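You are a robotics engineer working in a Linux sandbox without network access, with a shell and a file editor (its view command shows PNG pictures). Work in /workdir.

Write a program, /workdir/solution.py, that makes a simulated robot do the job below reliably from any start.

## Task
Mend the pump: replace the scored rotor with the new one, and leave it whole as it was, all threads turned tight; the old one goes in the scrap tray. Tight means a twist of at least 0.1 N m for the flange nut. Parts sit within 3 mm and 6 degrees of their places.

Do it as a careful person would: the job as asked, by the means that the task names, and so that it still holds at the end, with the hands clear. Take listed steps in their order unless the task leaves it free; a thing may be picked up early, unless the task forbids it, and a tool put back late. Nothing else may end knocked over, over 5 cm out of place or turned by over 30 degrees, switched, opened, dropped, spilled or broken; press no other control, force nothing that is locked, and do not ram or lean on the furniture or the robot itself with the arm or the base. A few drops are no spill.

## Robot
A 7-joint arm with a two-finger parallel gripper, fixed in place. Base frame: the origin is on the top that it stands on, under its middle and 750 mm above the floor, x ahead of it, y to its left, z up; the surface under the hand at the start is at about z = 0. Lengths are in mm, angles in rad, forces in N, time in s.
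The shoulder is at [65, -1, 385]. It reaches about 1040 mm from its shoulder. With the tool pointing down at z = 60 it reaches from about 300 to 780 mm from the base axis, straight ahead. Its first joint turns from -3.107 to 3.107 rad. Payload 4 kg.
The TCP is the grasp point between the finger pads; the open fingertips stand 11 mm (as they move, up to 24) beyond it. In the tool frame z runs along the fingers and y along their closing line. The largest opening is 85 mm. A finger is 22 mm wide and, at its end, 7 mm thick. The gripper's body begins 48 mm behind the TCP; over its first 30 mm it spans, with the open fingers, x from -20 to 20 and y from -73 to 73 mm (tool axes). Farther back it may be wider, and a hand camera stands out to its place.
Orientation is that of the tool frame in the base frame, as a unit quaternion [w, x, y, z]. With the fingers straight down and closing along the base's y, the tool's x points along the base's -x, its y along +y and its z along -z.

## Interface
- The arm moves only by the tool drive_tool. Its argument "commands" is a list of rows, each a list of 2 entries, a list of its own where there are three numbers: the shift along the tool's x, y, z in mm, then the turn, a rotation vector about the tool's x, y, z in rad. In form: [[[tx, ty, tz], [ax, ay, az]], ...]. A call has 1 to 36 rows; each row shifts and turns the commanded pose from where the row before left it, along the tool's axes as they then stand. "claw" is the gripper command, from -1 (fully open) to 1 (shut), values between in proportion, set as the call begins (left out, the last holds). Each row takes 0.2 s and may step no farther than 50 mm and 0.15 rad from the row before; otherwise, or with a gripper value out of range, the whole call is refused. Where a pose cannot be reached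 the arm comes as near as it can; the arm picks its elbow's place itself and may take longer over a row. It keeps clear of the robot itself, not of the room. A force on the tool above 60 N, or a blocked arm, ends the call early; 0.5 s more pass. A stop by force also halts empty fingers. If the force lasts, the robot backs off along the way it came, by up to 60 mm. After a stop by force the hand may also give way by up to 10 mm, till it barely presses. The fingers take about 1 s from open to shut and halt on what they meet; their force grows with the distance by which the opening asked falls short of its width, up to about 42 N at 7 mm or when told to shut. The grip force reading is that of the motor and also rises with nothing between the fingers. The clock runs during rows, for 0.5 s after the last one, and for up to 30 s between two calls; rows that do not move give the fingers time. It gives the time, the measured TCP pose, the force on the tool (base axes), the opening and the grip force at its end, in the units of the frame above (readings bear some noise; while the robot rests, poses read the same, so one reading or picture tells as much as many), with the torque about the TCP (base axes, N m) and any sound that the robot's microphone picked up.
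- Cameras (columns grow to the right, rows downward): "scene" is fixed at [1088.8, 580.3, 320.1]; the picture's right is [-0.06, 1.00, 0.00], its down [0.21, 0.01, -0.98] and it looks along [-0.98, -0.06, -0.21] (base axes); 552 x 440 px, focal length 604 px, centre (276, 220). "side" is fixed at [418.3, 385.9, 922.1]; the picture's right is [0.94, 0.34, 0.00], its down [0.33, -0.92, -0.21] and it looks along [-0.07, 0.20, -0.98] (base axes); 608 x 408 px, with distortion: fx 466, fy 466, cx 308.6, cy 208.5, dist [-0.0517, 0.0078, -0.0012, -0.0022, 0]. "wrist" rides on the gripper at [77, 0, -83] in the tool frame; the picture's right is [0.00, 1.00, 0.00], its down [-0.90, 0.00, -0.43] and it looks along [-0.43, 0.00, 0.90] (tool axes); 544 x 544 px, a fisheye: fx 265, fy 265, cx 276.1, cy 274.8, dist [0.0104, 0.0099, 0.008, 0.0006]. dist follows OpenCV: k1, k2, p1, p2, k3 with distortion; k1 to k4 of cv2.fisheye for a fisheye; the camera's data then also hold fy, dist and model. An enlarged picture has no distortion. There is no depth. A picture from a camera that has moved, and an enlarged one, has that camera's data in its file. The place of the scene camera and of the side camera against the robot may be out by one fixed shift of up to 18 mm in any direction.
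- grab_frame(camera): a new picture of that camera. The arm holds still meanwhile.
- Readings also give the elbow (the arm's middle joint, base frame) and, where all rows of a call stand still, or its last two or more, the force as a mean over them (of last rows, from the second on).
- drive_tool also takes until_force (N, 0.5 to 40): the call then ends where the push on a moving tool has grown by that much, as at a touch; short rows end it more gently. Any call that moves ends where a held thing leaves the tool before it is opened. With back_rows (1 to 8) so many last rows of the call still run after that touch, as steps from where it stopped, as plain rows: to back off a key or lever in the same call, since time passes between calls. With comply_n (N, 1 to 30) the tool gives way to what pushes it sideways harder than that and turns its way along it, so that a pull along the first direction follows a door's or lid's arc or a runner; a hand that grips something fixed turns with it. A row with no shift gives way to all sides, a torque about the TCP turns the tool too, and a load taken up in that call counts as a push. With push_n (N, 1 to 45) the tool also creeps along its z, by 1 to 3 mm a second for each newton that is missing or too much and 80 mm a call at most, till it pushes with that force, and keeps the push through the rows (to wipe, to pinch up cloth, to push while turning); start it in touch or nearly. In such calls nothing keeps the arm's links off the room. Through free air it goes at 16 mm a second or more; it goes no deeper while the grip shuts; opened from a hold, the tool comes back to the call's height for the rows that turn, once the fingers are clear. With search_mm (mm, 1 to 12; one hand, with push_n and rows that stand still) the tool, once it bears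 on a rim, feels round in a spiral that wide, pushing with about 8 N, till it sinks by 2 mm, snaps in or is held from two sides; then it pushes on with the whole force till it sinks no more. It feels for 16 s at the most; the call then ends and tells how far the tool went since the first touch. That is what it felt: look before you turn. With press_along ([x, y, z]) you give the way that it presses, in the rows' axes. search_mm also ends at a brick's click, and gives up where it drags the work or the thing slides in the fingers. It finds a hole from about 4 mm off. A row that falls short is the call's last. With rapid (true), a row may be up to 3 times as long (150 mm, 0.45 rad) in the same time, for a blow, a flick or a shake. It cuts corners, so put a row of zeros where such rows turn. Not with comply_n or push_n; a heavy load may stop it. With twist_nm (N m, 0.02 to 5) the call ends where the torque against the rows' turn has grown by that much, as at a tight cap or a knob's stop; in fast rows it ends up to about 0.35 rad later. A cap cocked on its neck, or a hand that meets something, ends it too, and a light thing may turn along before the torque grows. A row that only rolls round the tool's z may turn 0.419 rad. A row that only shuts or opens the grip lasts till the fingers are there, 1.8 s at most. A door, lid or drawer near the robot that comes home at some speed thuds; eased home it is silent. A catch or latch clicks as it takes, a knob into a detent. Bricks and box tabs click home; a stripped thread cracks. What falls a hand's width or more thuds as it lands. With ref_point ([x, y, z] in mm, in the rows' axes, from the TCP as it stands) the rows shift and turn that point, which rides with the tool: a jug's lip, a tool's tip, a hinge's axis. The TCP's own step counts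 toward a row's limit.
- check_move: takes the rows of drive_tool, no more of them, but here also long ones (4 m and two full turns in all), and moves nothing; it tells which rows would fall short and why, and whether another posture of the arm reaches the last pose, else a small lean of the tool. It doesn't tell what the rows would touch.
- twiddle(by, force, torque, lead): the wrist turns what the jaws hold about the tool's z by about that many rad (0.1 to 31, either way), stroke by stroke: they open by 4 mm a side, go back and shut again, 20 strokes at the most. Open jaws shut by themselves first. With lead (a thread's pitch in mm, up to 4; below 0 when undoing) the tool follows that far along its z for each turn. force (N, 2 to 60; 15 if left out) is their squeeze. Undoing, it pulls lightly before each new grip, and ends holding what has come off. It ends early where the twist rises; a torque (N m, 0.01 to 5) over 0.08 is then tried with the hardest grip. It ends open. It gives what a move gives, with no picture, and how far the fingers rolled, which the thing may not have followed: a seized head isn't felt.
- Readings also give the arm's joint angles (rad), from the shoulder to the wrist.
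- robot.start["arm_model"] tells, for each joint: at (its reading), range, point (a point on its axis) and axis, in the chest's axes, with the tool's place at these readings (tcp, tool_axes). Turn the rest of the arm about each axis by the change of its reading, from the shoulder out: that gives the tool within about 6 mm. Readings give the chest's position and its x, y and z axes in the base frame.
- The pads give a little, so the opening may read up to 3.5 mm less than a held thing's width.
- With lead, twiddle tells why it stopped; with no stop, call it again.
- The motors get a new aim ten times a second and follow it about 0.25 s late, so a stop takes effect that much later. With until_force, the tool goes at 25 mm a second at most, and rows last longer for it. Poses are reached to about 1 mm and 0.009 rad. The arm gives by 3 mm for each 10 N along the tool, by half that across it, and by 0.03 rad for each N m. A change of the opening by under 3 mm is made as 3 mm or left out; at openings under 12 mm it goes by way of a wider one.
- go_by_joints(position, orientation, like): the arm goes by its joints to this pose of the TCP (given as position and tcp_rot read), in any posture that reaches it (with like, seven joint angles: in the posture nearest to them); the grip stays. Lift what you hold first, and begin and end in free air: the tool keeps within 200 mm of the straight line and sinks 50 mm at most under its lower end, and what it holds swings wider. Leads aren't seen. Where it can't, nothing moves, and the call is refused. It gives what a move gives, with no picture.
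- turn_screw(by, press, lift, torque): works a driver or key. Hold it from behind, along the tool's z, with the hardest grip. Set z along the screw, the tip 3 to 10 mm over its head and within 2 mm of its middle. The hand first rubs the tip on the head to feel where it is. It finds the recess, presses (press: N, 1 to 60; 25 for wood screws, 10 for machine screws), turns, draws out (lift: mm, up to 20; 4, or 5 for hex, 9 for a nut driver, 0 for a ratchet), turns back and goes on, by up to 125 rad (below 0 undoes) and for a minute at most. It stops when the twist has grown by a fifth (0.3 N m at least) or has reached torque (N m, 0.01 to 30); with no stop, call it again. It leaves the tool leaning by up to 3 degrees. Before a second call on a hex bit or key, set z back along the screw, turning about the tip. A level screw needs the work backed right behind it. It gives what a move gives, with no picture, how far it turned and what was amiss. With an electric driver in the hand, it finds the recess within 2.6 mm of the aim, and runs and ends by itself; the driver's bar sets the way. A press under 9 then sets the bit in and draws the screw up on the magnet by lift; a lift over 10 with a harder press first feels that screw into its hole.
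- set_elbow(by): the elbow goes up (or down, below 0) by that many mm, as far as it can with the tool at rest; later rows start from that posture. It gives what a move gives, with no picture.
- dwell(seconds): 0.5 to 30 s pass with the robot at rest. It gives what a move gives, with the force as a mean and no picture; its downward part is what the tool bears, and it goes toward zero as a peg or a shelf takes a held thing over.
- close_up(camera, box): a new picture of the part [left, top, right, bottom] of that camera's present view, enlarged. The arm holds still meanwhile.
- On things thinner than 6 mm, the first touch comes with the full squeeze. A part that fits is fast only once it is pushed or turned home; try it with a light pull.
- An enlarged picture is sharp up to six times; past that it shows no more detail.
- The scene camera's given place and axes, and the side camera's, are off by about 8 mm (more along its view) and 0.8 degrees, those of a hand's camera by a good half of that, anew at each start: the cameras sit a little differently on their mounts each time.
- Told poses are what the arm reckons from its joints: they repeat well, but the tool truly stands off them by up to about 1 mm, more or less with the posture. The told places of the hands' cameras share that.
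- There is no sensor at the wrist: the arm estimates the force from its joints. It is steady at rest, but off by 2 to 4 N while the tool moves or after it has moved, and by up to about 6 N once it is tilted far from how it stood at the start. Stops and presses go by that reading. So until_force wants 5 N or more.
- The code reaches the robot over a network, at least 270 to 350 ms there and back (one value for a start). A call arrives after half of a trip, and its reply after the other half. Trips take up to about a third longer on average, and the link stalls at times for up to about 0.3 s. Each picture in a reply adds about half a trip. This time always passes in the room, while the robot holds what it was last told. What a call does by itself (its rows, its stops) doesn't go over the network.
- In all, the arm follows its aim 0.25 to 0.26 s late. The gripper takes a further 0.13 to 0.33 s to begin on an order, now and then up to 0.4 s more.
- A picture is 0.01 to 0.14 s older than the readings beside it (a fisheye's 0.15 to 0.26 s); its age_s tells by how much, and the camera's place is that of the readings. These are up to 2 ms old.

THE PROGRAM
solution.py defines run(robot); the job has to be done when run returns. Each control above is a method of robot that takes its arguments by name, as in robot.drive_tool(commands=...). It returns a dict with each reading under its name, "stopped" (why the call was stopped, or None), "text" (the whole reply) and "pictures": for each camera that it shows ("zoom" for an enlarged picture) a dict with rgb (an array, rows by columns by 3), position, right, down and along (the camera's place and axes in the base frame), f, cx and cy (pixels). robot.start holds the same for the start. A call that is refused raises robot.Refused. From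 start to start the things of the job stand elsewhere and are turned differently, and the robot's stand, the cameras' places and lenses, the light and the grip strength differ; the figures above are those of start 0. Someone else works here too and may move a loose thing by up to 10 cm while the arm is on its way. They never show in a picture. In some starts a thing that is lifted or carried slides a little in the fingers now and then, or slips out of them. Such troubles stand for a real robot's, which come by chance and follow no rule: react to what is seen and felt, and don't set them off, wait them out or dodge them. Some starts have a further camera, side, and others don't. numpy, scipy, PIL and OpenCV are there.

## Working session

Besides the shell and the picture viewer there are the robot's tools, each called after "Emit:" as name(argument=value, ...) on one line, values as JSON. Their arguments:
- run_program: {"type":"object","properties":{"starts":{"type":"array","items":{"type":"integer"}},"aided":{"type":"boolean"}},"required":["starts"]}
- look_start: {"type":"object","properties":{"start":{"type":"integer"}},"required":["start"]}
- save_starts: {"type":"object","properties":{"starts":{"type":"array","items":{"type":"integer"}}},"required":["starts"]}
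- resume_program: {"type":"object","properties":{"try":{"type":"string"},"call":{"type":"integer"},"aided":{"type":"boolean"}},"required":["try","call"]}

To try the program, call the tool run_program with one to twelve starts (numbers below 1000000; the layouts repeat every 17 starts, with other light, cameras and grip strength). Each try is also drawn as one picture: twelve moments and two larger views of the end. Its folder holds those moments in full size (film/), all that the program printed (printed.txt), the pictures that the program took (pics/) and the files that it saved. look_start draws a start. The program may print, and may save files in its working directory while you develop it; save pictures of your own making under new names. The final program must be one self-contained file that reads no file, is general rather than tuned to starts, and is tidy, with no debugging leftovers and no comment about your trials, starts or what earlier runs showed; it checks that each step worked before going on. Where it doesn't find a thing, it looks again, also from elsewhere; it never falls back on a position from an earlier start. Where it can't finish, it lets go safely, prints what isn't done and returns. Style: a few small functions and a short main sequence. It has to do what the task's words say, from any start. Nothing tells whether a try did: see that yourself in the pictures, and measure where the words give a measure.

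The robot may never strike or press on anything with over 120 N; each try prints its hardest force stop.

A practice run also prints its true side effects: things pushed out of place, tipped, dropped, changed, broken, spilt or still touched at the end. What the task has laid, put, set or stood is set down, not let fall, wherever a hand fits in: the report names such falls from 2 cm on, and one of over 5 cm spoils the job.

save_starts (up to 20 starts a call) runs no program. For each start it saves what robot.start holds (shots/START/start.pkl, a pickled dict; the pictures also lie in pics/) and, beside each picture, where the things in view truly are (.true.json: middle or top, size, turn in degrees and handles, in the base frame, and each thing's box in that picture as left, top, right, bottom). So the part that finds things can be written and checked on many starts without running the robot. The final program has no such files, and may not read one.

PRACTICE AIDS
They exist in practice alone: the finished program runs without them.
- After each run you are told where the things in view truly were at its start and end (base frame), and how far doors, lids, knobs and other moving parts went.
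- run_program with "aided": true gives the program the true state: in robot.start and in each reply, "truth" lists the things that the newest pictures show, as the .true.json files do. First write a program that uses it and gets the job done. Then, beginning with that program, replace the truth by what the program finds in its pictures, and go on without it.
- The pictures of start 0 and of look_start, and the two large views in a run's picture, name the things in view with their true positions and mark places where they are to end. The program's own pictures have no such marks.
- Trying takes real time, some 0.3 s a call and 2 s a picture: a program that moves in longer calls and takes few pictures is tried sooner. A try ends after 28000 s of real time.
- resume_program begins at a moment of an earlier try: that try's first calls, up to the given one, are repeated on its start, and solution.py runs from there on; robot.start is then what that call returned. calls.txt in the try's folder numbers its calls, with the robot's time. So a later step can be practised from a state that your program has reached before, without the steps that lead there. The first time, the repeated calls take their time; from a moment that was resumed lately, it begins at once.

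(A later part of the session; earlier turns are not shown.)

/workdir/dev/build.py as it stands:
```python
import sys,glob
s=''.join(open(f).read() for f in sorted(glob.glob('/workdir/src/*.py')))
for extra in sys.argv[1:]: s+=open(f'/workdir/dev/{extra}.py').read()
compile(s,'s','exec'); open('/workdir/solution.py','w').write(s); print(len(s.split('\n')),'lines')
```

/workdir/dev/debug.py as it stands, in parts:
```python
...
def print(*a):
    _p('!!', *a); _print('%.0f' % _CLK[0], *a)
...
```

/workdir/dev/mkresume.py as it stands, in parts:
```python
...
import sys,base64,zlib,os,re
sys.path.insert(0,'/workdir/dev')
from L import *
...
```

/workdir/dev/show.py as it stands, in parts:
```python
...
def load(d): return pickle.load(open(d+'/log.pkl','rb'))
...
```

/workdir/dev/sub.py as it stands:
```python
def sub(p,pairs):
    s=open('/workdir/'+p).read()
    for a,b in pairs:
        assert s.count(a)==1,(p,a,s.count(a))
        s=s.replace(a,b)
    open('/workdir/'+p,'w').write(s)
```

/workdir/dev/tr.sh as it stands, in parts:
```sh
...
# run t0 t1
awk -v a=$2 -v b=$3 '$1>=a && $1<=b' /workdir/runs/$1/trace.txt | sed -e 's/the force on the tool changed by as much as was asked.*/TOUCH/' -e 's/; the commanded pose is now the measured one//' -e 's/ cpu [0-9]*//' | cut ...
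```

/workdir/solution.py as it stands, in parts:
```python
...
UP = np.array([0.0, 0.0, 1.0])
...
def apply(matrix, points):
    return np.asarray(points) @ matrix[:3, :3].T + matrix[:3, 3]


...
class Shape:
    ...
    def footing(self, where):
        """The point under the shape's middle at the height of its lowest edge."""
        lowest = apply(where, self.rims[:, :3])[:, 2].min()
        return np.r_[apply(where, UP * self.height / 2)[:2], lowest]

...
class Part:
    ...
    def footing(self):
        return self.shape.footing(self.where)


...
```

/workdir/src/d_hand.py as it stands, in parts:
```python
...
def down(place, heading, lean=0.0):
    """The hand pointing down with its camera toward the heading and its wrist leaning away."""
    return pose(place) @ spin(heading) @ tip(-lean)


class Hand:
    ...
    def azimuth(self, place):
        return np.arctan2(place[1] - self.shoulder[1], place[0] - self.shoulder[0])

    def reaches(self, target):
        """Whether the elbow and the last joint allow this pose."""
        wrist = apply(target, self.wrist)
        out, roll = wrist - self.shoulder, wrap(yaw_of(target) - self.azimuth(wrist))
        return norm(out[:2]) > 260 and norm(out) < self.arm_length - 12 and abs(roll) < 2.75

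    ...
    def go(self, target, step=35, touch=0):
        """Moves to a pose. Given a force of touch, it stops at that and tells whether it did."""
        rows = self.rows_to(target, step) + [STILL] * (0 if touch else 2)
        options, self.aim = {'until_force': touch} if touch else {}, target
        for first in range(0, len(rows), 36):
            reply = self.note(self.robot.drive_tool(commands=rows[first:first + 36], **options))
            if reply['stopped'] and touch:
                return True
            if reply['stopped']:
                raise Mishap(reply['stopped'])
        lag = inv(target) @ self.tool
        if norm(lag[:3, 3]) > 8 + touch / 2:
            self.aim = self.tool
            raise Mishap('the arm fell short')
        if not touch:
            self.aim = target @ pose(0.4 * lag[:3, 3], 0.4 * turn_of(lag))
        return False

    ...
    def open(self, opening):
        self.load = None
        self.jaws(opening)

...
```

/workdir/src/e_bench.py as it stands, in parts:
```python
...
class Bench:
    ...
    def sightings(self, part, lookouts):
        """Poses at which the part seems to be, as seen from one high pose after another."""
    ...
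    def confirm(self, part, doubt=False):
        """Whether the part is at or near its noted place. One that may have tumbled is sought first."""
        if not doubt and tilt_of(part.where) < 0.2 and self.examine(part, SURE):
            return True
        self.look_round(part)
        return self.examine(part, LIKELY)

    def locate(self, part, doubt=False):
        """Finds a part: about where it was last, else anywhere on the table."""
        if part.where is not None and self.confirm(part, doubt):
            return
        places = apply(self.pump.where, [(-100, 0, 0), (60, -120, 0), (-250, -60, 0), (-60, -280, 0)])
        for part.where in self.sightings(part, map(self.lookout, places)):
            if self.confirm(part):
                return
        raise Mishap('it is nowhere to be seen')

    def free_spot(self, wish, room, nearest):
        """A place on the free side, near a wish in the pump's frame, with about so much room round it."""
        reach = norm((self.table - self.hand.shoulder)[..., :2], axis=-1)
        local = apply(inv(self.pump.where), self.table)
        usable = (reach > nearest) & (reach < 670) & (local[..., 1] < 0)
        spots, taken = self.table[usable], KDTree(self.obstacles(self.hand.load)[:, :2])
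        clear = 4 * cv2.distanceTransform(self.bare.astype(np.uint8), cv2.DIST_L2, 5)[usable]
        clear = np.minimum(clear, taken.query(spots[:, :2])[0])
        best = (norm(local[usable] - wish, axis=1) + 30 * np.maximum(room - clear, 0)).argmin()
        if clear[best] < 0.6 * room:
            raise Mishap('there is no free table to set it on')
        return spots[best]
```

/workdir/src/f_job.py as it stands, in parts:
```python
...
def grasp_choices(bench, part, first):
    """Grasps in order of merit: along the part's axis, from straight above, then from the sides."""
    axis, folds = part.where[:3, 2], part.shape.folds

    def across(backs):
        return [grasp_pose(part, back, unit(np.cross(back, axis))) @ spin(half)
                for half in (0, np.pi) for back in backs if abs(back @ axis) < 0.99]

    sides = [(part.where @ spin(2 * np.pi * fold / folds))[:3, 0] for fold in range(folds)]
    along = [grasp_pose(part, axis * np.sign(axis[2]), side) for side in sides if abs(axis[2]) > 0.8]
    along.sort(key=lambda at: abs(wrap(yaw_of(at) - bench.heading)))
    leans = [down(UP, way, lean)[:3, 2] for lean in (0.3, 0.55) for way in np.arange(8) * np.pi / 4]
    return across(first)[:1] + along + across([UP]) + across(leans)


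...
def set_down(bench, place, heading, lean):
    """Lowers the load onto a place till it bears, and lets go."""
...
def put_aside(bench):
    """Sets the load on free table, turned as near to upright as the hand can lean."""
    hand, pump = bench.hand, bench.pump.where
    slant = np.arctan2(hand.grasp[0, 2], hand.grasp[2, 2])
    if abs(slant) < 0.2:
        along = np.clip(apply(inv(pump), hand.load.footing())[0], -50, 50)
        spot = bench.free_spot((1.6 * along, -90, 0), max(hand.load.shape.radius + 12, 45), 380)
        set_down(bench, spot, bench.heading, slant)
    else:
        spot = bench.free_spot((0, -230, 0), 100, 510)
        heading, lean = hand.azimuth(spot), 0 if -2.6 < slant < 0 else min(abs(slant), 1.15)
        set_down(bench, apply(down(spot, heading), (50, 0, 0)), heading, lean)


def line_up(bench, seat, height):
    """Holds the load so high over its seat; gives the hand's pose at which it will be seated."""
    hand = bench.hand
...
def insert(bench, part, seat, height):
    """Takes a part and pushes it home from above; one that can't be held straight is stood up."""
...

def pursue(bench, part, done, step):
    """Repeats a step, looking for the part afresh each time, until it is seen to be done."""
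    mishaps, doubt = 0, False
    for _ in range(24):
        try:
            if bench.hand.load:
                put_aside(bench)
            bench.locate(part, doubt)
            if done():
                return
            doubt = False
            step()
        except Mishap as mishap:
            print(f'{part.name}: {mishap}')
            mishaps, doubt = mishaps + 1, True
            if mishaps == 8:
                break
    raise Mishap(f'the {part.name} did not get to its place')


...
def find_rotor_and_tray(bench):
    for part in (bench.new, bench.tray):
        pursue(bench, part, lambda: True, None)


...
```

```bash
cd /workdir; ls runs | tail -8; head -70 runs/029_start0/trace.txt | sed -e 's/the force on the tool changed by as much as was asked.*/TOUCH/' -e 's/ cpu [0-9]*//' | cut -c1-170; cat dev/debug.py dev/drop.py
```

```text
022_start7
023_start3
024_start8
025_start0
026_start0
027_start1
028_start5
029_start0
1208   see new rotor [0, 1] n 6 None 0.00 call 466
1222   see new rotor [2, 3] n 77 [-179.6 16.4 66.7 y13.9 t112.1] 0.22 call 476
1222   see new rotor [2, 3] n 195 [-92.1 8.7 21.6 y0.9 t88.8] 0.32 call 476
1266   see new rotor [4, 5] n 6 None 0.00 call 486
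1274   see new rotor [7] n 56 [-55.3 38.6 32.0 y-58.1 t97.7] 0.31 call 492
1278   see new rotor [8] n 56 [-217.9 4.3 46.7 y5.7 t103.8] 0.45 call 494
1283   see new rotor [9] n 56 [-130.7 91.7 28.5 y31.2 t104.3] 0.63 call 496
1295   see new rotor [10, 11] n 77 [-130.8 94.8 22.8 y54.0 t105.1] 0.56 call 503
1295   see new rotor [10, 11] n 195 [-130.8 94.8 22.8 y54.0 t105.1] 0.56 call 503
1333   see new rotor [12, 13] n 6 [-130.1 94.6 24.2 y27.9 t107.0] 0.65 call 509
1338   see outer ring [14] n 7 [-2.9 0.3 35.0 y-51.3 t0.0] 0.83 call 512
1346   see new rotor [15, 16] n 77 [-130.8 94.6 23.1 y30.1 t105.2] 0.56 call 518
1346   see new rotor [15, 16] n 195 [-130.8 94.6 23.0 y30.1 t105.2] 0.56 call 518
1383   see new rotor [17, 18] n 6 [-130.1 94.7 24.1 y-98.6 t106.9] 0.67 call 524
1386   plan [-106.5 113.8 35.0 y47.4 t31.5] in part [2.3 20.6 24.8 y-96.3 t131.0] call 526
1398    call 530 [-106.1 102.4 55.8 y47.5 t31.8] F [-1.2, -0.2, 1.2] w 26.8 0.4 stopped in row 5: TOUCH
1398 !! new rotor: the fingers met something on the way down
1413   see new rotor [20, 21] n 77 [-128.4 97.3 22.9 y53.3 t105.4] 0.55 call 538
1413   see new rotor [20, 21] n 195 [-128.4 97.2 22.9 y29.2 t105.3] 0.54 call 538
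1451   see new rotor [22, 23] n 6 [-128.6 97.2 23.0 y28.8 t105.3] 0.56 call 544
1456   see outer ring [24] n 7 [-3.0 0.3 35.0 y-51.3 t0.0] 0.81 call 547
1464   see new rotor [25, 26] n 77 [-128.3 97.1 23.2 y29.4 t105.2] 0.56 call 553
1464   see new rotor [25, 26] n 195 [-128.4 97.2 23.0 y53.1 t105.0] 0.54 call 553
1501   see new rotor [27, 28] n 6 [-128.6 97.4 23.5 y29.1 t105.0] 0.62 call 559
1504   plan [-104.0 122.7 36.2 y-130.1 t17.2] in part [-14.5 16.2 30.6 y131.9 t118.4] call 561
1513    call 565 [-102.6 117.5 54.2 y-130.1 t17.0] F [-1.1, -0.2, 0.8] w 27.6 0.3 stopped in row 5: TOUCH
1513 !! new rotor: the fingers met something on the way down
1525   see new rotor [30, 31] n 77 [-128.1 97.2 23.0 y29.8 t105.2] 0.56 call 573
1525   see new rotor [30, 31] n 195 [-128.1 97.2 23.0 y29.8 t105.2] 0.56 call 573
1563   see new rotor [32, 33] n 6 [-127.6 97.3 24.2 y-98.6 t107.0] 0.68 call 579
1568   see outer ring [34] n 7 [-2.8 0.3 35.0 y0.1 t0.0] 0.82 call 582
1576   see new rotor [35, 36] n 77 [-128.2 97.4 22.8 y54.0 t105.3] 0.54 call 588
1576   see new rotor [35, 36] n 195 [-128.2 97.4 22.9 y54.0 t105.3] 0.55 call 588
1613   see new rotor [37, 38] n 6 [-127.6 97.3 24.3 y27.6 t107.0] 0.66 call 594
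1616   plan [-109.5 124.9 36.6 y-124.5 t17.2] in part [-9.6 19.2 28.0 y116.7 t124.0] call 596
1628   shut 25.6 40.9 [-2.4, 0.2, 2.9] [-108.9 124.7 36.8 y-124.9 t17.3]
1629 !! new rotor: the fingers missed it
1641   see new rotor [40, 41] n 77 [-128.3 97.3 23.3 y30.8 t105.4] 0.53 call 610
1641   see new rotor [40, 41] n 195 [-128.2 97.0 23.8 y55.3 t104.9] 0.52 call 610
1678   see new rotor [42, 43] n 6 [-127.7 97.2 24.4 y-97.5 t106.9] 0.68 call 616
1683   see outer ring [44] n 7 [-3.2 0.3 35.0 y-51.4 t0.0] 0.78 call 619
1691   see new rotor [45, 46] n 77 [-128.4 97.4 23.3 y54.9 t105.1] 0.55 call 625
1691   see new rotor [45, 46] n 195 [-128.4 97.4 23.3 y54.9 t105.1] 0.55 call 625
1729   see new rotor [47, 48] n 6 [-127.8 97.1 24.6 y28.9 t106.9] 0.67 call 631
1731   plan [-96.3 122.1 31.9 y-135.1 t31.5] in part [-19.4 9.8 34.5 y153.1 t109.9] call 633
1744   shut 13.9 41.5 [-0.8, 0.5, -1.1] [-95.8 122.9 32.5 y-135.1 t31.7]
1744  hold new rotor [40.8 0.5 -9.1 y170.2 t110.0] w 13.9 41.5 call 638
1760    call 643 [131.7 -279.6 36.8 y-6.8 t0.0] F [-1.2, 0.2, 1.1] w 13.9 42.2 stopped in row 12: TOUCH
1777   see new rotor [50, 51] n 77 [169.4 -297.8 26.2 y162.2 t107.0] 0.58 call 653
1777   see new rotor [50, 51] n 195 [169.4 -297.7 26.2 y162.3 t107.1] 0.58 call 653
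1820   see new rotor [52, 53] n 6 [169.5 -297.8 26.0 y136.8 t107.1] 0.63 call 659
1826   see outer ring [54] n 7 [-3.0 0.2 35.0 y0.2 t0.0] 0.83 call 662
1838   see new rotor [55, 56] n 77 [169.7 -297.6 26.0 y135.7 t106.9] 0.53 call 668
1838   see new rotor [55, 56] n 195 [169.6 -297.7 26.3 y161.9 t107.2] 0.53 call 668
1881   see new rotor [57, 58] n 6 [169.4 -297.6 26.8 y161.3 t107.3] 0.64 call 674
1884   plan [130.9 -285.0 36.9 y-18.1 t0.0] in part [-21.6 0.8 35.7 y178.0 t107.3] call 676
1896   shut 13.9 41.8 [-2.3, -0.1, 1.7] [130.3 -285.5 36.7 y-18.5 t0.1]
1896  hold new rotor [40.9 0.8 -9.9 y179.8 t107.3] w 13.9 41.8 call 681
1906    call 686 [77.9 -295.4 36.6 y-8.8 t0.2] F [-0.2, 1.3, 0.5] w 13.9 42.0 stopped in row 11: TOUCH
1920   see new rotor [60, 61] n 77 [116.3 -302.8 25.7 y143.3 t107.4] 0.67 call 695
1940   see new rotor [62, 63] n 6 [116.5 -302.2 24.2 y143.9 t107.0] 0.72 call 701
1946   see outer ring [64] n 7 [-3.0 0.3 35.0 y0.1 t0.0] 0.82 call 704
1957   see new rotor [65, 66] n 77 [116.4 -302.7 24.8 y170.8 t107.5] 0.69 call 710
1976   see new rotor [67, 68] n 6 [116.4 -302.3 24.5 y170.5 t107.0] 0.73 call 716
1979   plan [76.4 -295.6 34.7 y-9.4 t0.0] in part [-21.6 0.1 35.8 y179.7 t107.0] call 718
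1991   shut 13.9 41.7 [-1.0, -0.1, 0.8] [76.2 -295.9 34.6 y-9.2 t0.1]
1991  hold new rotor [40.6 0.2 -10.2 y179.7 t106.9] w 13.9 41.7 call 723
2003    call 728 [-24.6 -302.5 34.5 y-11.6 t0.2] F [-1.4, 0.4, -0.8] w 13.9 41.7 stopped in row 11: TOUCH
2017   see new rotor [70, 71] n 77 [15.3 -311.1 24.6 y140.5 t107.5] 0.68 call 737
2038   see new rotor [72, 73] n 6 [15.3 -311.0 24.1 y15.3 t107.2] 0.74 call 743


# ======== development instrumentation (not part of the final file)
import pickle as _pk, time as _tm, traceback as _tb
_LOG, _T0, _CLK = [], _tm.process_time(), [0]
def _f(T):
    return 'None' if T is None else '[%.1f %.1f %.1f y%.1f t%.1f]' % (*T[:3, 3], np.degrees(yaw_of(T)), np.degrees(tilt_of(T)))
_B = [None]
def _rel(T):
    b = _B[0]
    return _f(T if T is None or b is None or b.pump.where is None else inv(b.pump.where) @ T)
_TXT = []
def _p(*a):
    _TXT.append('%.0f ' % _CLK[0] + ' '.join(str(x) for x in a))
_print = print
def print(*a):
    _p('!!', *a); _print('%.0f' % _CLK[0], *a)
_note = Hand.note
_N = [0]
def _note2(self, reply):
    _CLK[0] = reply['clock']
    try: return _note(self, reply)
    finally:
        if reply['stopped'] or 'rolled' in reply['text'] or 'reach' in reply['text']:
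            _p('   call', _N[0], _rel(self.tool), 'F', reply['force'], 'w', reply['width'], reply['grip_force'], reply['stopped'], [l for l in reply['text'].split('\n') if 'rolled' in l or 'reach' in l])
Hand.note = _note2
_look = Hand.look
def _look2(self, *a):
    v = _look(self, *a); v.id = len(_LOG)
    pic = dict(v.picture); pic['rgb'] = cv2.imencode('.jpg', v.rgb, [cv2.IMWRITE_JPEG_QUALITY, 97, cv2.IMWRITE_JPEG_SAMPLING_FACTOR, 0x111111])[1]
    _LOG.append(dict(pic=pic, tool=v.tool, w=v.opening, mount=self.mount.copy(), call=_N[0], res=[]))
    return v
Hand.look = _look2
_rec = recognise
def recognise(views, part, guesses):
    r = _rec(views, part, guesses)
    _p('  see', part.name, [v.id for v in views], 'n', len(guesses), _rel(r[0]), '%.2f' % r[1], 'cpu %.0f' % (_tm.process_time() - _T0), 'call', _N[0])
    _LOG[views[-1].id]['res'].append((part.name, r, [v.id for v in views], *_S))
    return r
_S, _search = [None, None], search
def search(views, shape, turns, footings, span):
    _S[:] = footings, span
    return _search(views, shape, turns, footings, span)
def _wrap(cls, name, after):
    f = getattr(cls, name) if cls else globals()[name]
    def g(*a, **k):
        r = f(*a, **k); after(r, *a); return r
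    setattr(cls, name, g) if cls else globals().__setitem__(name, g)
_wrap(Bench, '__init__', lambda r, b, h: _B.__setitem__(0, b))
_wrap(Hand, 'check_load', lambda r, h: _p('  grasp', _f(h.grasp)))
_wrap(Hand, 'hold', lambda r, h, p: _p(' hold', p.name, _f(h.grasp), 'w', h.opening, h.strength, 'call', _N[0]))
_wrap(None, 'solve_mount', lambda r, *a: _p('  mount', r[0].round(3), _f(r[1]), '%.2f' % r[2]))
_wrap(None, 'pursue', lambda r, b, p, *a: _p('DONE', p.name, 'call', _N[0]))
_wrap(None, 'plan_grasp', lambda r, b, p, *a: _p('  plan', _rel(r), 'in part', _f(inv(p.where) @ r), 'call', _N[0]))
_wrap(Hand, 'jaws', lambda r, h, w: w or _p('  shut', r['width'], r['grip_force'], r['force'], _rel(h.tool)))
class _Robot:
    def __init__(s, r): s.r, s.start, s.Refused = r, r.start, r.Refused
    def __getattr__(s, n):
        def call(**k):
            _N[0] += 1
            return getattr(s.r, n)(**k)
        return call
_run = run
def run(robot):
    try: _run(_Robot(robot))
    except Exception: print(_tb.format_exc())
    _print('cpu %.0f' % (_tm.process_time() - _T0))
    open('trace.txt', 'w').write('\n'.join(_TXT) + '\n')
    _pk.dump((_LOG, None if _B[0] is None else _B[0].pump.where), open('log.pkl', 'wb'))


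# ======== practice only: let go of loads at random points of their way
_rng = [None]; _dropped = set(); _plan = [None]; _P_DROP = 0.7
_travel = Bench.travel
def _travel2(self, target):
    hand = self.hand
    if _rng[0] is None: _rng[0] = np.random.default_rng(int(abs(hand.lens.rgb.astype(float).sum())) % 2**31)
    if hand.load:
        key = (hand.load.name, sum('DONE' in t for t in _TXT))
        if key not in _dropped:
            _dropped.add(key)
            if _rng[0].random() < _P_DROP:
                _plan[0] = _rng[0].uniform(0.1, 1) * (apart(hand.tool, target) + 60)
    try: _travel(self, target)
    finally: _plan[0] = None
Bench.travel = _travel2
_go = Hand.go
def _go2(self, target, step=35, touch=0):
    if _plan[0] is not None and self.load:
        d = norm(target[:3, 3] - self.aim[:3, 3])
        if d < _plan[0]: _plan[0] -= d
        else:
            rows = self.rows_to(target, step); n = max(1, int(len(rows) * _plan[0] / d)); _plan[0] = None
            for i in range(0, n, 36): self.note(self.robot.drive_tool(commands=rows[i:min(n, i + 36)]))
            _p(' DROP', self.load.name, _rel(self.load.where), 'call', _N[0])
            self.load = None
            self.note(self.robot.drive_tool(commands=(rows[n:n + 2] or [STILL]), claw=1 - 2 * (self.opening + 12) / 85))
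            self.aim = self.tool
            raise Mishap('dropped on purpose')
    return _go(self, target, step, touch)
Hand.go = _go2
```

```bash
cd /workdir; python3 -c "
import pickle
st=pickle.load(open('shots/0/start.pkl','rb'))
for k,v in st['arm_model'].items(): print(k,v)
"; grep -h -i "joint\|fell short" runs/0[12]*/trace.txt | cut -c1-330 | head -20; grep -h "plan" runs/026_start0/trace.txt | head; nproc
```

```text
at [1.44653, 0.41661, -0.1021, 1.59715, 0.0452, 1.12818, 1.58179]
range [[-3.05433, 3.05433], [-2.19911, 2.19911], [-3.05433, 3.05433], [0.03491, 2.53073], [-3.05433, 3.05433], [-2.04204, 2.04204], [-3.05433, 3.05433]]
point [[60.0, 0.0, -128.3], [65.3, -0.7, 0.0], [82.2, 83.0, 192.4], [86.4, 167.7, 385.1], [82.2, 356.4, 296.4], [83.1, 452.2, 251.3], [82.8, 452.5, 83.8]]
axis [[0.0, 0.0, 1.0], [-0.9923, 0.1239, 0.0], [-0.0501, -0.4015, -0.9145], [-0.9987, 0.0308, 0.0412], [-0.0103, -0.9044, 0.4265], [-0.9999, 0.0115, 0.0003], [0.0003, -0.002, 1.0]]
slides [False, False, False, False, False, False, False]
tcp [82.8, 452.8, -58.2]
tool_axes [[-1.0, 0.0005, 0.0003], [0.0005, 1.0, 0.002], [-0.0003, 0.002, -1.0]]
94 !! Stopped: the arm fell short. Not done: find the new rotor and the tray, take off the nuts, take off the cover, scrap the scored rotor, fit the new rotor, fit the cover, tighten the nuts.
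713 !! new rotor: the arm fell short
715 !! new rotor: the arm fell short
857 !! new rotor: the arm fell short
748 !! new rotor: the arm fell short
851 !! new rotor: the arm fell short
669 !! scored rotor: the arm fell short
88    call 50 [192.7 -39.8 329.3 y-90.1 t0.3] F [-0.2, -0.5, 0.2] w 85.1 0.0 None ['out of reach, approached as far as the arm can: row 8 (row 8: joint 4 at its end (1 is at the shoulder); short by 7.0 mm and 0.0 rad)']
1304    call 517 [-158.7 -147.1 135.6 y-74.0 t24.6] F [-1.5, 2.7, -0.1] w 28.1 0.1 None ['out of reach, approached as far as the arm can: row 7 (row 7: joint 4 at its end (1 is at the shoulder); short by 4.0 mm and 0.087 rad)']
1304 !! new rotor: the arm fell short
1352    call 543 [-159.9 -147.2 135.7 y-120.7 t26.9] F [-1.2, 2.9, -0.2] w 27.2 0.0 None ['out of reach, approached as far as the arm can: row 9 (row 9: joint 4 at its end (1 is at the shoulder); short by 3.0 mm and 0.087 rad)']
1352 !! new rotor: the arm fell short
1400    call 569 [-157.7 -145.8 135.1 y-29.6 t24.4] F [-0.7, 1.6, 1.9] w 27.2 0.1 None ['out of reach, approached as far as the arm can: row 12 (row 12: joint 4 at its end (1 is at the shoulder); short by 2.0 mm and 0.087 rad)']
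1400 !! new rotor: the arm fell short
1453    call 595 [-163.2 -148.5 135.2 y132.0 t29.6] F [-0.8, 2.0, 0.8] w 26.8 0.0 None ['out of reach, approached as far as the arm can: row 32 (row 32: joint 4, 7 at its end (1 is at the shoulder); short by 0.0 mm and 0.052 rad)']
1454    call 596 [-162.9 -148.3 135.2 y131.9 t29.5] F [-0.8, 2.0, 0.8] w 26.8 0.0 None ['out of reach, approached as far as the arm can: row 1 (row 1: joint 4, 7 at its end (1 is at the shoulder); short by 1.0 mm and 0.122 rad)']
1456    call 597 [-163.0 -148.6 135.1 y132.2 t29.5] F [-0.8, 2.3, 0.2] w 26.8 0.2 None ['out of reach, approached as far as the arm can: row 1 (row 1: joint 4, 7 at its end (1 is at the shoulder); short by 18.0 mm and 0.105 rad)']
1456 !! new rotor: the arm fell short
1459 !! The hand is not clear: the arm fell short
92    call 50 [192.7 -38.9 329.2 y-90.1 t0.3] F [-0.4, 0.4, -1.3] w 85.1 0.1 None ['out of reach, approached as far as the arm can: row 8 (row 8: joint 4 at its end (1 is at the shoulder); short by 7.0 mm and 0.0 rad)']
1309   plan [-106.6 127.6 34.7 y-125.3 t0.0] in part [21.6 0.0 36.0 y0.0 t106.8] call 514
1369   plan [82.3 -272.8 34.5 y172.3 t0.0] in part [21.6 0.2 35.8 y-179.5 t107.2] call 544
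1443   plan [-348.1 352.5 55.0 y-112.3 t0.0] in part [3.7 -6.6 58.8 y-60.5 t35.6] call 575
1502   plan [-352.2 352.5 54.5 y-131.3 t17.2] in part [-8.6 3.8 57.7 y156.4 t44.5] call 603
1561   plan [-348.1 348.1 54.9 y-105.6 t17.2] in part [4.1 10.0 56.3 y67.8 t51.8] call 632
1646   plan [-4.9 -293.0 49.4 y-101.8 t35.2] in part [0.0 0.0 57.0 y30.0 t0.0] call 675
2
```

```bash
cd /workdir; cp -r src dev/src_bak_029; cat > /tmp/ed1.py <<'EOF'
import sys; sys.path.insert(0,'/workdir/dev')
from sub import sub
sub('/workdir/src/d_hand.py',[
("abs(roll) < 2.75","abs(roll) < 2.9"),
("""        options, self.aim = {'until_force': touch} if touch else {}, target
""","""        options = {'until_force': touch} if touch else {}
        self.aim = target
"""),
])
sub('/workdir/src/e_bench.py',[
("""        for part.where in self.sightings(part, map(self.lookout, places)):
            if self.confirm(part):
""","""        for where in self.sightings(part, map(self.lookout, places)):
            part.where = where
            if self.confirm(part):
"""),
("""    def free_spot(self, wish, room, nearest):
""","""    def free_spot(self, wish, room, nearest=380, farthest=670):
"""),
("(reach < 670)","(reach < farthest)"),
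])
sub('/workdir/src/f_job.py',[
("""    return across(first)[:1] + along + across([UP]) + across(leans)
""","""    return across(first)[:1] + along + across([UP]) + across([back for back in leans if back @ axis > -0.35])
"""),
("""    hand, pump = bench.hand, bench.pump.where
    slant = np.arctan2(hand.grasp[0, 2], hand.grasp[2, 2])
    if abs(slant) < 0.2:
        along = np.clip(apply(inv(pump), hand.load.footing())[0], -50, 50)
        spot = bench.free_spot((1.6 * along, -90, 0), max(hand.load.shape.radius + 12, 45), 380)
        set_down(bench, spot, bench.heading, slant)
    else:
        spot = bench.free_spot((0, -230, 0), 100, 510)
        heading, lean = hand.azimuth(spot), 0 if -2.6 < slant < 0 else min(abs(slant), 1.15)
        set_down(bench, apply(down(spot, heading), (50, 0, 0)), heading, lean)
""","""    hand, pump = bench.hand, bench.pump.where
    slant = np.arctan2(hand.grasp[0, 2], hand.grasp[2, 2])
    if abs(slant) < 0.2:
        along = np.clip(apply(inv(pump), hand.load.footing())[0], -50, 50)
        spot = bench.free_spot((1.6 * along, -90, 0), max(hand.load.shape.radius + 12, 45))
        set_down(bench, spot, bench.heading, slant)
    elif -2.6 < slant < 0:
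        # It points away from the camera: lay it where it can be taken the other way round.
        set_down(bench, bench.free_spot((-60, -230, 0), 100, 450, 620), bench.heading, 0)
    else:
        spot = bench.free_spot((0, -230, 0), 100, 510, 620)
        heading = hand.azimuth(spot)
        set_down(bench, apply(down(spot, heading), (50, 0, 0)), heading, min(abs(slant), 1.15))
"""),
("""def pursue(bench, part, done, step):
""","""def pursue(bench, part, done=lambda: True, step=None):
"""),
("""        pursue(bench, part, lambda: True, None)
""","""        pursue(bench, part)
"""),
])
EOF
python3 /tmp/ed1.py; python3 dev/mkresume.py 018_start0:453:fit_new_rotor: ; sed -i 's/for _ in range(24):/for _ in range(10):/' solution.py
```

```text
1197 lines
018_start0:453:fit_new_rotor: 1190.9 {'cover': '[-22.2 -195.3 -0.8 y0.1 t0.1]', 'scored rotor': '[174.6 11.7 28.3 y-10.3 t106.3]', 'nut 1': '[-84.8 -93.6 -1.8 y-0.5 t0.3]', 'nut 2': '[79.3 -93.4 -1.6 y0.4 t0.2]', 'new rotor': '[-84.5 27.8 59.9 y-0.0 t0.0]', 'scrap tray': '[204.8 20.3 0.0 y0.3 t0.0]', 'outer ring': '[-2.9 0.3 35.0 y-51.3 t0.0]', 'pump': '[0.0 0.0 0.0 y-0.0 t0.0]'}Traceback (most recent call last):
  File "/tmp/ed1.py", line 3, in <module>
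    sub('/workdir/src/d_hand.py',[
    ~~~^^^^^^^^^^^^^^^^^^^^^^^^^^^
    ("abs(roll) < 2.75","abs(roll) < 2.9"),
    ^^^^^^^^^^^^^^^^^^^^^^^^^^^^^^^^^^^^^^^
    ...<3 lines>...
    """),
    ^^^^^
    ])
    ^^
  File "/workdir/dev/sub.py", line 2, in sub
    s=open('/workdir/'+p).read()
      ~~~~^^^^^^^^^^^^^^^
FileNotFoundError: [Errno 2] No such file or directory: '/workdir//workdir/src/d_hand.py'
```

```bash
cd /workdir; sed -i "s#'/workdir/src/#'src/#" /tmp/ed1.py; python3 /tmp/ed1.py; python3 dev/mkresume.py 018_start0:453:fit_new_rotor: ; sed -i 's/for _ in range(24):/for _ in range(10):/' solution.py; grep -c "2.9" solution.py
```

```text
1202 lines
018_start0:453:fit_new_rotor: 1190.9 {'cover': '[-22.2 -195.3 -0.8 y0.1 t0.1]', 'scored rotor': '[174.6 11.7 28.3 y-10.3 t106.3]', 'nut 1': '[-84.8 -93.6 -1.8 y-0.5 t0.3]', 'nut 2': '[79.3 -93.4 -1.6 y0.4 t0.2]', 'new rotor': '[-84.5 27.8 59.9 y-0.0 t0.0]', 'scrap tray': '[204.8 20.3 0.0 y0.3 t0.0]', 'outer ring': '[-2.9 0.3 35.0 y-51.3 t0.0]', 'pump': '[0.0 0.0 0.0 y-0.0 t0.0]'}
2
```

Emit:
resume_program(try="018_start0", call=453)

```text
start 0: the program ran to its end; ended at 1664 s after 209 calls; force stops 0; side effects: none; picture: runs/030_start0/film.png
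truly, at the start (base frame, mm): new rotor middle [153.0, 451.0, 33.0], turned 165.0 degrees; pump cover middle [325.0, 537.0, 49.0], turned 45.0 degrees; flange nut middle [290.0, 502.0, 51.0], turned 45.0 degrees; flange nut middle [361.0, 573.0, 51.0], turned 45.0 degrees; scored rotor middle [325.0, 537.0, 46.0], turned 45.0 degrees; pump scrap top [452.0, 693.0, 4.0], turned 45.0 degrees; red flat connector middle [-3.0, 258.0, 8.0], turned -45.0 degrees; blue flat connector middle [32.0, 223.0, 8.0], turned -45.0 degrees; leaflet middle [138.0, 764.0, 133.0], turned 44.0 degrees; yellow flat connector middle [67.0, 188.0, 8.0], turned -45.0 degrees
truly, at the end (base frame, mm): outer rotor middle [323.0, 536.0, 29.0], turned 45.0 degrees; new rotor middle [325.0, 538.0, 46.0], turned -75.0 degrees; pump cover middle [447.0, 384.0, 13.0], turned 45.0 degrees; flange nut middle [331.0, 411.0, 5.0], turned 105.0 degrees; flange nut middle [448.0, 527.0, 5.0], turned -75.0 degrees; scored rotor middle [455.0, 696.0, 20.0], turned -120.0 degrees; pump scrap top [455.0, 696.0, 4.0], turned 45.0 degrees; scrap tray middle [455.0, 696.0, 16.0], turned 45.0 degrees; leaflet middle [138.0, 764.0, 133.0], turned 44.0 degrees
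1661 The pump is mended.
cpu 144
```

```bash
cd /workdir; grep -v " see " runs/030_start0/trace.txt | sed -e 's/the force on the tool changed by as much as was asked.*/TOUCH/' | cut -c1-170
```

```text
1385   plan [-106.6 128.1 33.9 y-125.3 t0.0] in part [10.8 18.7 35.9 y59.9 t107.0] call 526
1396   shut 13.7 41.7 [-0.5, 0.7, 1.1] [-106.4 128.1 33.6 y-125.5 t0.3]
1396  hold new rotor [40.8 0.0 -9.9 y27.2 t107.0] w 13.7 41.7 call 531
1411    call 536 [-118.3 -270.6 33.7 y-90.1 t0.2] F [-0.8, 0.3, -1.9] w 13.7 42.2 stopped in row 12: TOUCH
1471   plan [-118.3 -271.3 33.2 y90.1 t0.0] in part [10.8 18.8 35.6 y-119.9 t107.5] call 568
1485   shut 13.9 41.8 [-0.7, 0.9, 0.6] [-118.3 -271.0 33.2 y90.0 t0.3]
1485  hold new rotor [-40.8 -0.0 -9.8 y-152.3 t107.7] w 13.9 41.8 call 573
1500    call 578 [78.8 -294.7 47.2 y-9.0 t66.3] F [-0.5, -0.5, 1.9] w 13.9 42.0 stopped in row 11: TOUCH
1562   plan [96.2 -297.0 55.6 y-8.9 t0.0] in part [-3.8 6.6 58.8 y-59.9 t35.5] call 610
1575   shut 13.7 41.9 [-0.8, -0.2, 1.7] [96.2 -297.3 55.7 y-8.9 t0.2]
1575  hold new rotor [-27.9 0.2 -52.4 y54.6 t35.4] w 13.7 41.9 call 615
1586    call 620 [-22.4 -302.9 58.6 y-11.3 t35.5] F [-1.6, -0.5, 1.9] w 13.7 42.5 stopped in row 11: TOUCH
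1619   plan [-16.3 -304.2 56.8 y-101.9 t0.0] in part [0.0 0.0 57.0 y90.0 t0.0] call 640
1629   shut 13.9 41.7 [-0.4, 1.0, 0.7] [-16.3 -304.2 56.4 y-101.9 t0.1]
1629  hold new rotor [-0.0 -0.0 -56.6 y-90.0 t0.1] w 13.9 41.7 call 645
1640   grasp [-0.5 0.3 -56.3 y-90.2 t0.7]
1649    call 652 [-0.0 -0.5 69.5 y-89.5 t0.4] F [-1.3, 0.4, 2.4] w 13.9 41.7 stopped in row 26: TOUCH
1661 DONE new rotor call 661
1661 !! The pump is mended.
```

```bash
cd /workdir; python3 dev/build.py debug
```

```text
1181 lines
```

Emit:
run_program(starts=[117,218,319,420,521,622,723,824,925,1026,1127,1228])

```text
start 117: the program ran to its end; ended at 1761 s after 541 calls; force stops 0; side effects: none; picture: runs/031_start117/film.png
truly, at the start (base frame, mm): new rotor middle [462.0, 329.0, 33.0], turned -6.0 degrees; pump cover middle [710.0, 150.0, 49.0], turned 0.0 degrees; flange nut middle [660.0, 150.0, 51.0], turned 0.0 degrees; flange nut middle [760.0, 150.0, 51.0], turned 0.0 degrees; scored rotor middle [710.0, 150.0, 46.0], turned 0.0 degrees; pump scrap top [910.0, 170.0, 4.0], turned 0.0 degrees; leaflet middle [748.0, 401.0, 133.0], turned 4.0 degrees; red flat connector middle [281.0, 185.0, 8.0], turned -90.0 degrees; blue flat connector middle [281.0, 135.0, 8.0], turned -90.0 degrees; yellow flat connector middle [281.0, 85.0, 8.0], turned -90.0 degrees
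truly, at the end (base frame, mm): new rotor middle [710.0, 150.0, 46.0], turned 0.0 degrees; pump cover middle [711.0, 149.0, 49.0], turned 0.0 degrees; flange nut middle [660.0, 150.0, 51.0], turned -146.0 degrees; flange nut middle [760.0, 150.0, 51.0], turned 155.0 degrees; scored rotor middle [899.0, 167.0, 37.0], turned 0.0 degrees; pump scrap top [910.0, 170.0, 4.0], turned 0.0 degrees; scrap tray middle [910.0, 170.0, 16.0], turned 0.0 degrees; leaflet middle [748.0, 401.0, 133.0], turned 4.0 degrees; bolt middle [1150.0, 170.0, 9.0], turned 0.0 degrees
1029 nut 1: the fingers missed it
1758 The pump is mended.
cpu 482

start 218: the program ran to its end; ended at 1438 s after 432 calls; force stops 0; side effects: none; picture: runs/031_start218/film.png
truly, at the start (base frame, mm): new rotor middle [292.0, 399.0, 33.0], turned -47.0 degrees; pump cover middle [510.0, 200.0, 49.0], turned 0.0 degrees; flange nut middle [460.0, 200.0, 51.0], turned 0.0 degrees; flange nut middle [560.0, 200.0, 51.0], turned 0.0 degrees; scored rotor middle [510.0, 200.0, 46.0], turned 0.0 degrees; pump scrap top [710.0, 220.0, 4.0], turned 0.0 degrees
truly, at the end (base frame, mm): new rotor middle [510.0, 200.0, 46.0], turned -60.0 degrees; pump cover middle [510.0, 200.0, 49.0], turned 0.0 degrees; flange nut middle [460.0, 200.0, 51.0], turned -143.0 degrees; flange nut middle [560.0, 200.0, 51.0], turned 37.0 degrees; scored rotor middle [700.0, 216.0, 37.0], turned 1.0 degrees; pump scrap top [710.0, 220.0, 4.0], turned 0.0 degrees; scrap tray middle [710.0, 220.0, 16.0], turned 0.0 degrees; leaflet middle [587.0, 460.0, 133.0], turned 13.0 degrees; bolt middle [950.0, 220.0, 9.0], turned 0.0 degrees
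1436 The pump is mended.
cpu 43

start 319: the program ran to its end; ended at 1499 s after 436 calls; force stops 0; side effects: none; picture: runs/031_start319/film.png
truly, at the start (base frame, mm): new rotor middle [245.0, 479.0, 37.0], turned 149.0 degrees; pump cover middle [361.0, 573.0, 49.0], turned 45.0 degrees; flange nut middle [325.0, 537.0, 51.0], turned 45.0 degrees; flange nut middle [396.0, 608.0, 51.0], turned 45.0 degrees; scored rotor middle [361.0, 573.0, 46.0], turned 45.0 degrees; pump scrap top [488.0, 728.0, 4.0], turned 45.0 degrees; hook-up chart middle [-328.0, 356.0, 158.0], turned 45.0 degrees; red flat connector middle [32.0, 294.0, 8.0], turned -45.0 degrees; blue flat connector middle [67.0, 258.0, 8.0], turned -45.0 degrees
truly, at the end (base frame, mm): new rotor middle [361.0, 573.0, 46.0], turned 166.0 degrees; pump cover middle [361.0, 573.0, 49.0], turned 45.0 degrees; flange nut middle [325.0, 537.0, 51.0], turned -91.0 degrees; flange nut middle [396.0, 608.0, 51.0], turned -149.0 degrees; scored rotor middle [482.0, 718.0, 37.0], turned 46.0 degrees; pump scrap top [488.0, 728.0, 4.0], turned 45.0 degrees; scrap tray middle [488.0, 728.0, 16.0], turned 45.0 degrees; leaflet middle [254.0, 813.0, 133.0], turned 46.0 degrees; bolt middle [657.0, 898.0, 9.0], turned 45.0 degrees
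1496 The pump is mended.
cpu 45

start 420: the program ran to its end; ended at 1605 s after 513 calls; force stops 0; side effects: none; picture: runs/031_start420/film.png
truly, at the start (base frame, mm): new rotor middle [240.0, 575.0, 33.0], turned 82.0 degrees; pump cover middle [361.0, 573.0, 49.0], turned 45.0 degrees; flange nut middle [325.0, 537.0, 51.0], turned 45.0 degrees; flange nut middle [396.0, 608.0, 51.0], turned 45.0 degrees; scored rotor middle [361.0, 573.0, 46.0], turned 45.0 degrees; pump scrap top [488.0, 728.0, 4.0], turned 45.0 degrees; red flat connector middle [32.0, 294.0, 8.0], turned -45.0 degrees; blue flat connector middle [67.0, 258.0, 8.0], turned -45.0 degrees; yellow flat connector middle [103.0, 223.0, 8.0], turned -45.0 degrees; leaflet middle [130.0, 724.0, 133.0], turned 35.0 degrees
truly, at the end (base frame, mm): new rotor middle [360.0, 573.0, 46.0], turned 105.0 degrees; pump cover middle [360.0, 573.0, 49.0], turned 45.0 degrees; flange nut middle [325.0, 537.0, 51.0], turned -97.0 degrees; flange nut middle [396.0, 608.0, 51.0], turned -157.0 degrees; scored rotor middle [482.0, 718.0, 37.0], turned 47.0 degrees; pump scrap top [488.0, 728.0, 4.0], turned 45.0 degrees; scrap tray middle [488.0, 728.0, 16.0], turned 45.0 degrees; leaflet middle [130.0, 724.0, 133.0], turned 35.0 degrees; bolt middle [657.0, 898.0, 9.0], turned 45.0 degrees
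1602 The pump is mended.
cpu 74

start 521: the program ran to its end; ended at 1474 s after 440 calls; force stops 0; side effects: none; picture: runs/031_start521/film.png
truly, at the start (base frame, mm): new rotor middle [297.0, 353.0, 33.0], turned -99.0 degrees; pump cover middle [510.0, 250.0, 49.0], turned 0.0 degrees; flange nut middle [460.0, 250.0, 51.0], turned 0.0 degrees; flange nut middle [560.0, 250.0, 51.0], turned 0.0 degrees; scored rotor middle [510.0, 250.0, 46.0], turned 0.0 degrees; pump scrap top [710.0, 270.0, 4.0], turned 0.0 degrees; leaflet middle [600.0, 467.0, 133.0], turned -2.0 degrees
truly, at the end (base frame, mm): new rotor middle [510.0, 250.0, 46.0], turned -120.0 degrees; pump cover middle [511.0, 250.0, 49.0], turned 0.0 degrees; flange nut middle [460.0, 250.0, 51.0], turned 163.0 degrees; flange nut middle [560.0, 250.0, 51.0], turned 104.0 degrees; scored rotor middle [700.0, 265.0, 37.0], turned -1.0 degrees; pump scrap top [710.0, 270.0, 4.0], turned 0.0 degrees; leaflet middle [600.0, 467.0, 133.0], turned -2.0 degrees; scrap tray middle [710.0, 270.0, 16.0], turned 0.0 degrees; bolt middle [950.0, 270.0, 9.0], turned 0.0 degrees
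1471 The pump is mended.
cpu 47

start 622: the program ran to its end; ended at 1492 s after 447 calls; force stops 0; side effects: none; picture: runs/031_start622/film.png
truly, at the start (base frame, mm): new rotor middle [304.0, 598.0, 33.0], turned -160.0 degrees; pump cover middle [361.0, 502.0, 49.0], turned 45.0 degrees; flange nut middle [325.0, 467.0, 51.0], turned 45.0 degrees; flange nut middle [396.0, 537.0, 51.0], turned 45.0 degrees; scored rotor middle [361.0, 502.0, 46.0], turned 45.0 degrees; pump scrap top [488.0, 658.0, 4.0], turned 45.0 degrees; leaflet middle [209.0, 725.0, 133.0], turned 43.0 degrees; blue flat connector middle [67.0, 188.0, 8.0], turned -45.0 degrees; red flat connector middle [32.0, 223.0, 8.0], turned -45.0 degrees; yellow flat connector middle [103.0, 152.0, 8.0], turned -45.0 degrees
truly, at the end (base frame, mm): new rotor middle [361.0, 502.0, 46.0], turned -136.0 degrees; pump cover middle [361.0, 502.0, 49.0], turned 45.0 degrees; flange nut middle [325.0, 467.0, 51.0], turned -98.0 degrees; flange nut middle [396.0, 537.0, 51.0], turned -98.0 degrees; scored rotor middle [482.0, 648.0, 37.0], turned 45.0 degrees; pump scrap top [488.0, 658.0, 4.0], turned 45.0 degrees; scrap tray middle [488.0, 658.0, 16.0], turned 45.0 degrees; leaflet middle [209.0, 725.0, 133.0], turned 43.0 degrees; bolt middle [657.0, 827.0, 9.0], turned 45.0 degrees
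1489 The pump is mended.
cpu 51

start 723: the program ran to its end; ended at 1655 s after 494 calls; force stops 0; side effects: none; picture: runs/031_start723/film.png
truly, at the start (base frame, mm): new rotor middle [189.0, 367.0, 33.0], turned 4.0 degrees; pump cover middle [254.0, 537.0, 49.0], turned 45.0 degrees; flange nut middle [219.0, 502.0, 51.0], turned 45.0 degrees; flange nut middle [290.0, 573.0, 51.0], turned 45.0 degrees; scored rotor middle [254.0, 537.0, 46.0], turned 45.0 degrees; pump scrap top [382.0, 693.0, 4.0], turned 45.0 degrees
truly, at the end (base frame, mm): new rotor middle [255.0, 538.0, 46.0], turned -15.0 degrees; pump cover middle [255.0, 538.0, 49.0], turned 45.0 degrees; flange nut middle [219.0, 502.0, 51.0], turned -158.0 degrees; flange nut middle [290.0, 573.0, 51.0], turned -96.0 degrees; scored rotor middle [377.0, 683.0, 37.0], turned 45.0 degrees; pump scrap top [382.0, 693.0, 4.0], turned 45.0 degrees; scrap tray middle [382.0, 693.0, 16.0], turned 45.0 degrees; leaflet middle [88.0, 716.0, 133.0], turned 35.0 degrees; bolt middle [551.0, 863.0, 9.0], turned 45.0 degrees
1652 The pump is mended.
cpu 81

start 824: the program ran to its end; ended at 1236 s after 384 calls; force stops 0; side effects: none; picture: runs/031_start824/film.png
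truly, at the start (base frame, mm): new rotor middle [-4.0, 427.0, 33.0], turned -153.0 degrees; pump cover middle [219.0, 502.0, 49.0], turned 45.0 degrees; flange nut middle [184.0, 467.0, 51.0], turned 45.0 degrees; flange nut middle [254.0, 537.0, 51.0], turned 45.0 degrees; scored rotor middle [219.0, 502.0, 46.0], turned 45.0 degrees; pump scrap top [346.0, 658.0, 4.0], turned 45.0 degrees
truly, at the end (base frame, mm): outer rotor middle [217.0, 500.0, 29.0], turned 45.0 degrees; new rotor middle [-4.0, 427.0, 33.0], turned -153.0 degrees; pump cover middle [363.0, 360.0, 13.0], turned 85.0 degrees; flange nut middle [228.0, 377.0, 5.0], turned -135.0 degrees; flange nut middle [344.0, 493.0, 5.0], turned 105.0 degrees; scored rotor middle [219.0, 502.0, 46.0], turned 45.0 degrees; pump scrap top [346.0, 658.0, 4.0], turned 45.0 degrees; scrap tray middle [346.0, 658.0, 16.0], turned 45.0 degrees
676 cover: it slipped out of the fingers
817 cover: the fingers missed it
886 cover: the fingers missed it
954 cover: the fingers missed it
1021 cover: the fingers missed it
1089 cover: the fingers missed it
1160 cover: the fingers missed it
1234 cover: the fingers missed it
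1234 Stopped, as the cover did not get to its place. Not done: take off cover, scrap old rotor, fit new rotor, fit cover, fit nuts.
cpu 334

start 925: the program ran to its end; ended at 1677 s after 520 calls; force stops 0; side effects: none; picture: runs/031_start925/film.png
truly, at the start (base frame, mm): new rotor middle [221.0, 330.0, 33.0], turned 117.0 degrees; pump cover middle [254.0, 537.0, 49.0], turned 45.0 degrees; flange nut middle [219.0, 502.0, 51.0], turned 45.0 degrees; flange nut middle [290.0, 573.0, 51.0], turned 45.0 degrees; scored rotor middle [254.0, 537.0, 46.0], turned 45.0 degrees; pump scrap top [382.0, 693.0, 4.0], turned 45.0 degrees
truly, at the end (base frame, mm): new rotor middle [255.0, 538.0, 46.0], turned 105.0 degrees; pump cover middle [255.0, 538.0, 49.0], turned 45.0 degrees; flange nut middle [219.0, 502.0, 51.0], turned -158.0 degrees; flange nut middle [290.0, 573.0, 51.0], turned 143.0 degrees; scored rotor middle [377.0, 683.0, 37.0], turned 45.0 degrees; pump scrap top [382.0, 693.0, 4.0], turned 45.0 degrees; scrap tray middle [382.0, 693.0, 16.0], turned 45.0 degrees; leaflet middle [106.0, 783.0, 133.0], turned 47.0 degrees; bolt middle [551.0, 863.0, 9.0], turned 45.0 degrees
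1674 The pump is mended.
cpu 77

start 1026: the program ran to its end; ended at 1573 s after 493 calls; force stops 0; side effects: none; picture: runs/031_start1026/film.png
truly, at the start (base frame, mm): new rotor middle [169.0, 354.0, 33.0], turned -97.0 degrees; pump cover middle [325.0, 537.0, 49.0], turned 45.0 degrees; flange nut middle [290.0, 502.0, 51.0], turned 45.0 degrees; flange nut middle [361.0, 573.0, 51.0], turned 45.0 degrees; scored rotor middle [325.0, 537.0, 46.0], turned 45.0 degrees; pump scrap top [453.0, 693.0, 4.0], turned 45.0 degrees; leaflet middle [130.0, 728.0, 133.0], turned 34.0 degrees; red flat connector middle [-3.0, 258.0, 8.0], turned -45.0 degrees; blue flat connector middle [32.0, 223.0, 8.0], turned -45.0 degrees
truly, at the end (base frame, mm): new rotor middle [325.0, 538.0, 46.0], turned -75.0 degrees; pump cover middle [326.0, 537.0, 49.0], turned 45.0 degrees; flange nut middle [290.0, 502.0, 51.0], turned 90.0 degrees; flange nut middle [361.0, 573.0, 51.0], turned -89.0 degrees; scored rotor middle [447.0, 682.0, 37.0], turned 45.0 degrees; pump scrap top [453.0, 693.0, 4.0], turned 45.0 degrees; scrap tray middle [453.0, 693.0, 16.0], turned 45.0 degrees; leaflet middle [130.0, 728.0, 133.0], turned 34.0 degrees; bolt middle [622.0, 863.0, 9.0], turned 45.0 degrees
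873 cover: the fingers missed it
1570 The pump is mended.
cpu 50

start 1127: the program ran to its end; ended at 151 s after 101 calls; force stops 0; side effects: none; picture: runs/031_start1127/film.png
truly, at the start (base frame, mm): new rotor middle [110.0, 388.0, 33.0], turned -45.0 degrees; pump cover middle [325.0, 537.0, 49.0], turned 45.0 degrees; flange nut middle [290.0, 502.0, 51.0], turned 45.0 degrees; flange nut middle [361.0, 573.0, 51.0], turned 45.0 degrees; scored rotor middle [325.0, 537.0, 46.0], turned 45.0 degrees; pump scrap top [452.0, 693.0, 4.0], turned 45.0 degrees; leaflet middle [123.0, 673.0, 133.0], turned 35.0 degrees; red flat connector middle [-3.0, 258.0, 8.0], turned -45.0 degrees; blue flat connector middle [32.0, 223.0, 8.0], turned -45.0 degrees; yellow flat connector middle [67.0, 188.0, 8.0], turned -45.0 degrees
truly, at the end (base frame, mm): new rotor middle [110.0, 388.0, 33.0], turned -45.0 degrees; pump cover middle [325.0, 537.0, 49.0], turned 45.0 degrees; flange nut middle [290.0, 502.0, 51.0], turned 45.0 degrees; flange nut middle [361.0, 573.0, 51.0], turned 45.0 degrees; scored rotor middle [325.0, 537.0, 46.0], turned 45.0 degrees; pump scrap top [452.0, 693.0, 4.0], turned 45.0 degrees; hook-up chart middle [-363.0, 321.0, 158.0], turned 45.0 degrees
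148 Stopped, as the pump is nowhere to be seen. Not done: find pump, calibrate camera, find rotor and tray, take off nuts, take off cover, scrap old rotor, fit new rotor, fit cover, fit nuts.
cpu 44

start 1228: the program ran to its end; ended at 1602 s after 494 calls; force stops 0; side effects: none; picture: runs/031_start1228/film.png
truly, at the start (base frame, mm): new rotor middle [110.0, 438.0, 33.0], turned 69.0 degrees; pump cover middle [325.0, 537.0, 49.0], turned 45.0 degrees; flange nut middle [290.0, 502.0, 51.0], turned 45.0 degrees; flange nut middle [361.0, 573.0, 51.0], turned 45.0 degrees; scored rotor middle [325.0, 537.0, 46.0], turned 45.0 degrees; pump scrap top [452.0, 693.0, 4.0], turned 45.0 degrees; scrap tray middle [452.0, 693.0, 16.0], turned 45.0 degrees; leaflet middle [149.0, 712.0, 133.0], turned 42.0 degrees
truly, at the end (base frame, mm): new rotor middle [325.0, 538.0, 46.0], turned 45.0 degrees; pump cover middle [326.0, 538.0, 49.0], turned 45.0 degrees; flange nut middle [290.0, 502.0, 51.0], turned 39.0 degrees; flange nut middle [361.0, 573.0, 51.0], turned -91.0 degrees; scored rotor middle [447.0, 683.0, 37.0], turned 47.0 degrees; pump scrap top [452.0, 693.0, 4.0], turned 45.0 degrees; scrap tray middle [452.0, 693.0, 16.0], turned 45.0 degrees; leaflet middle [149.0, 712.0, 133.0], turned 42.0 degrees; bolt middle [622.0, 863.0, 9.0], turned 45.0 degrees
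373 nut 1: it slipped out of the fingers
1599 The pump is mended.
cpu 84
```

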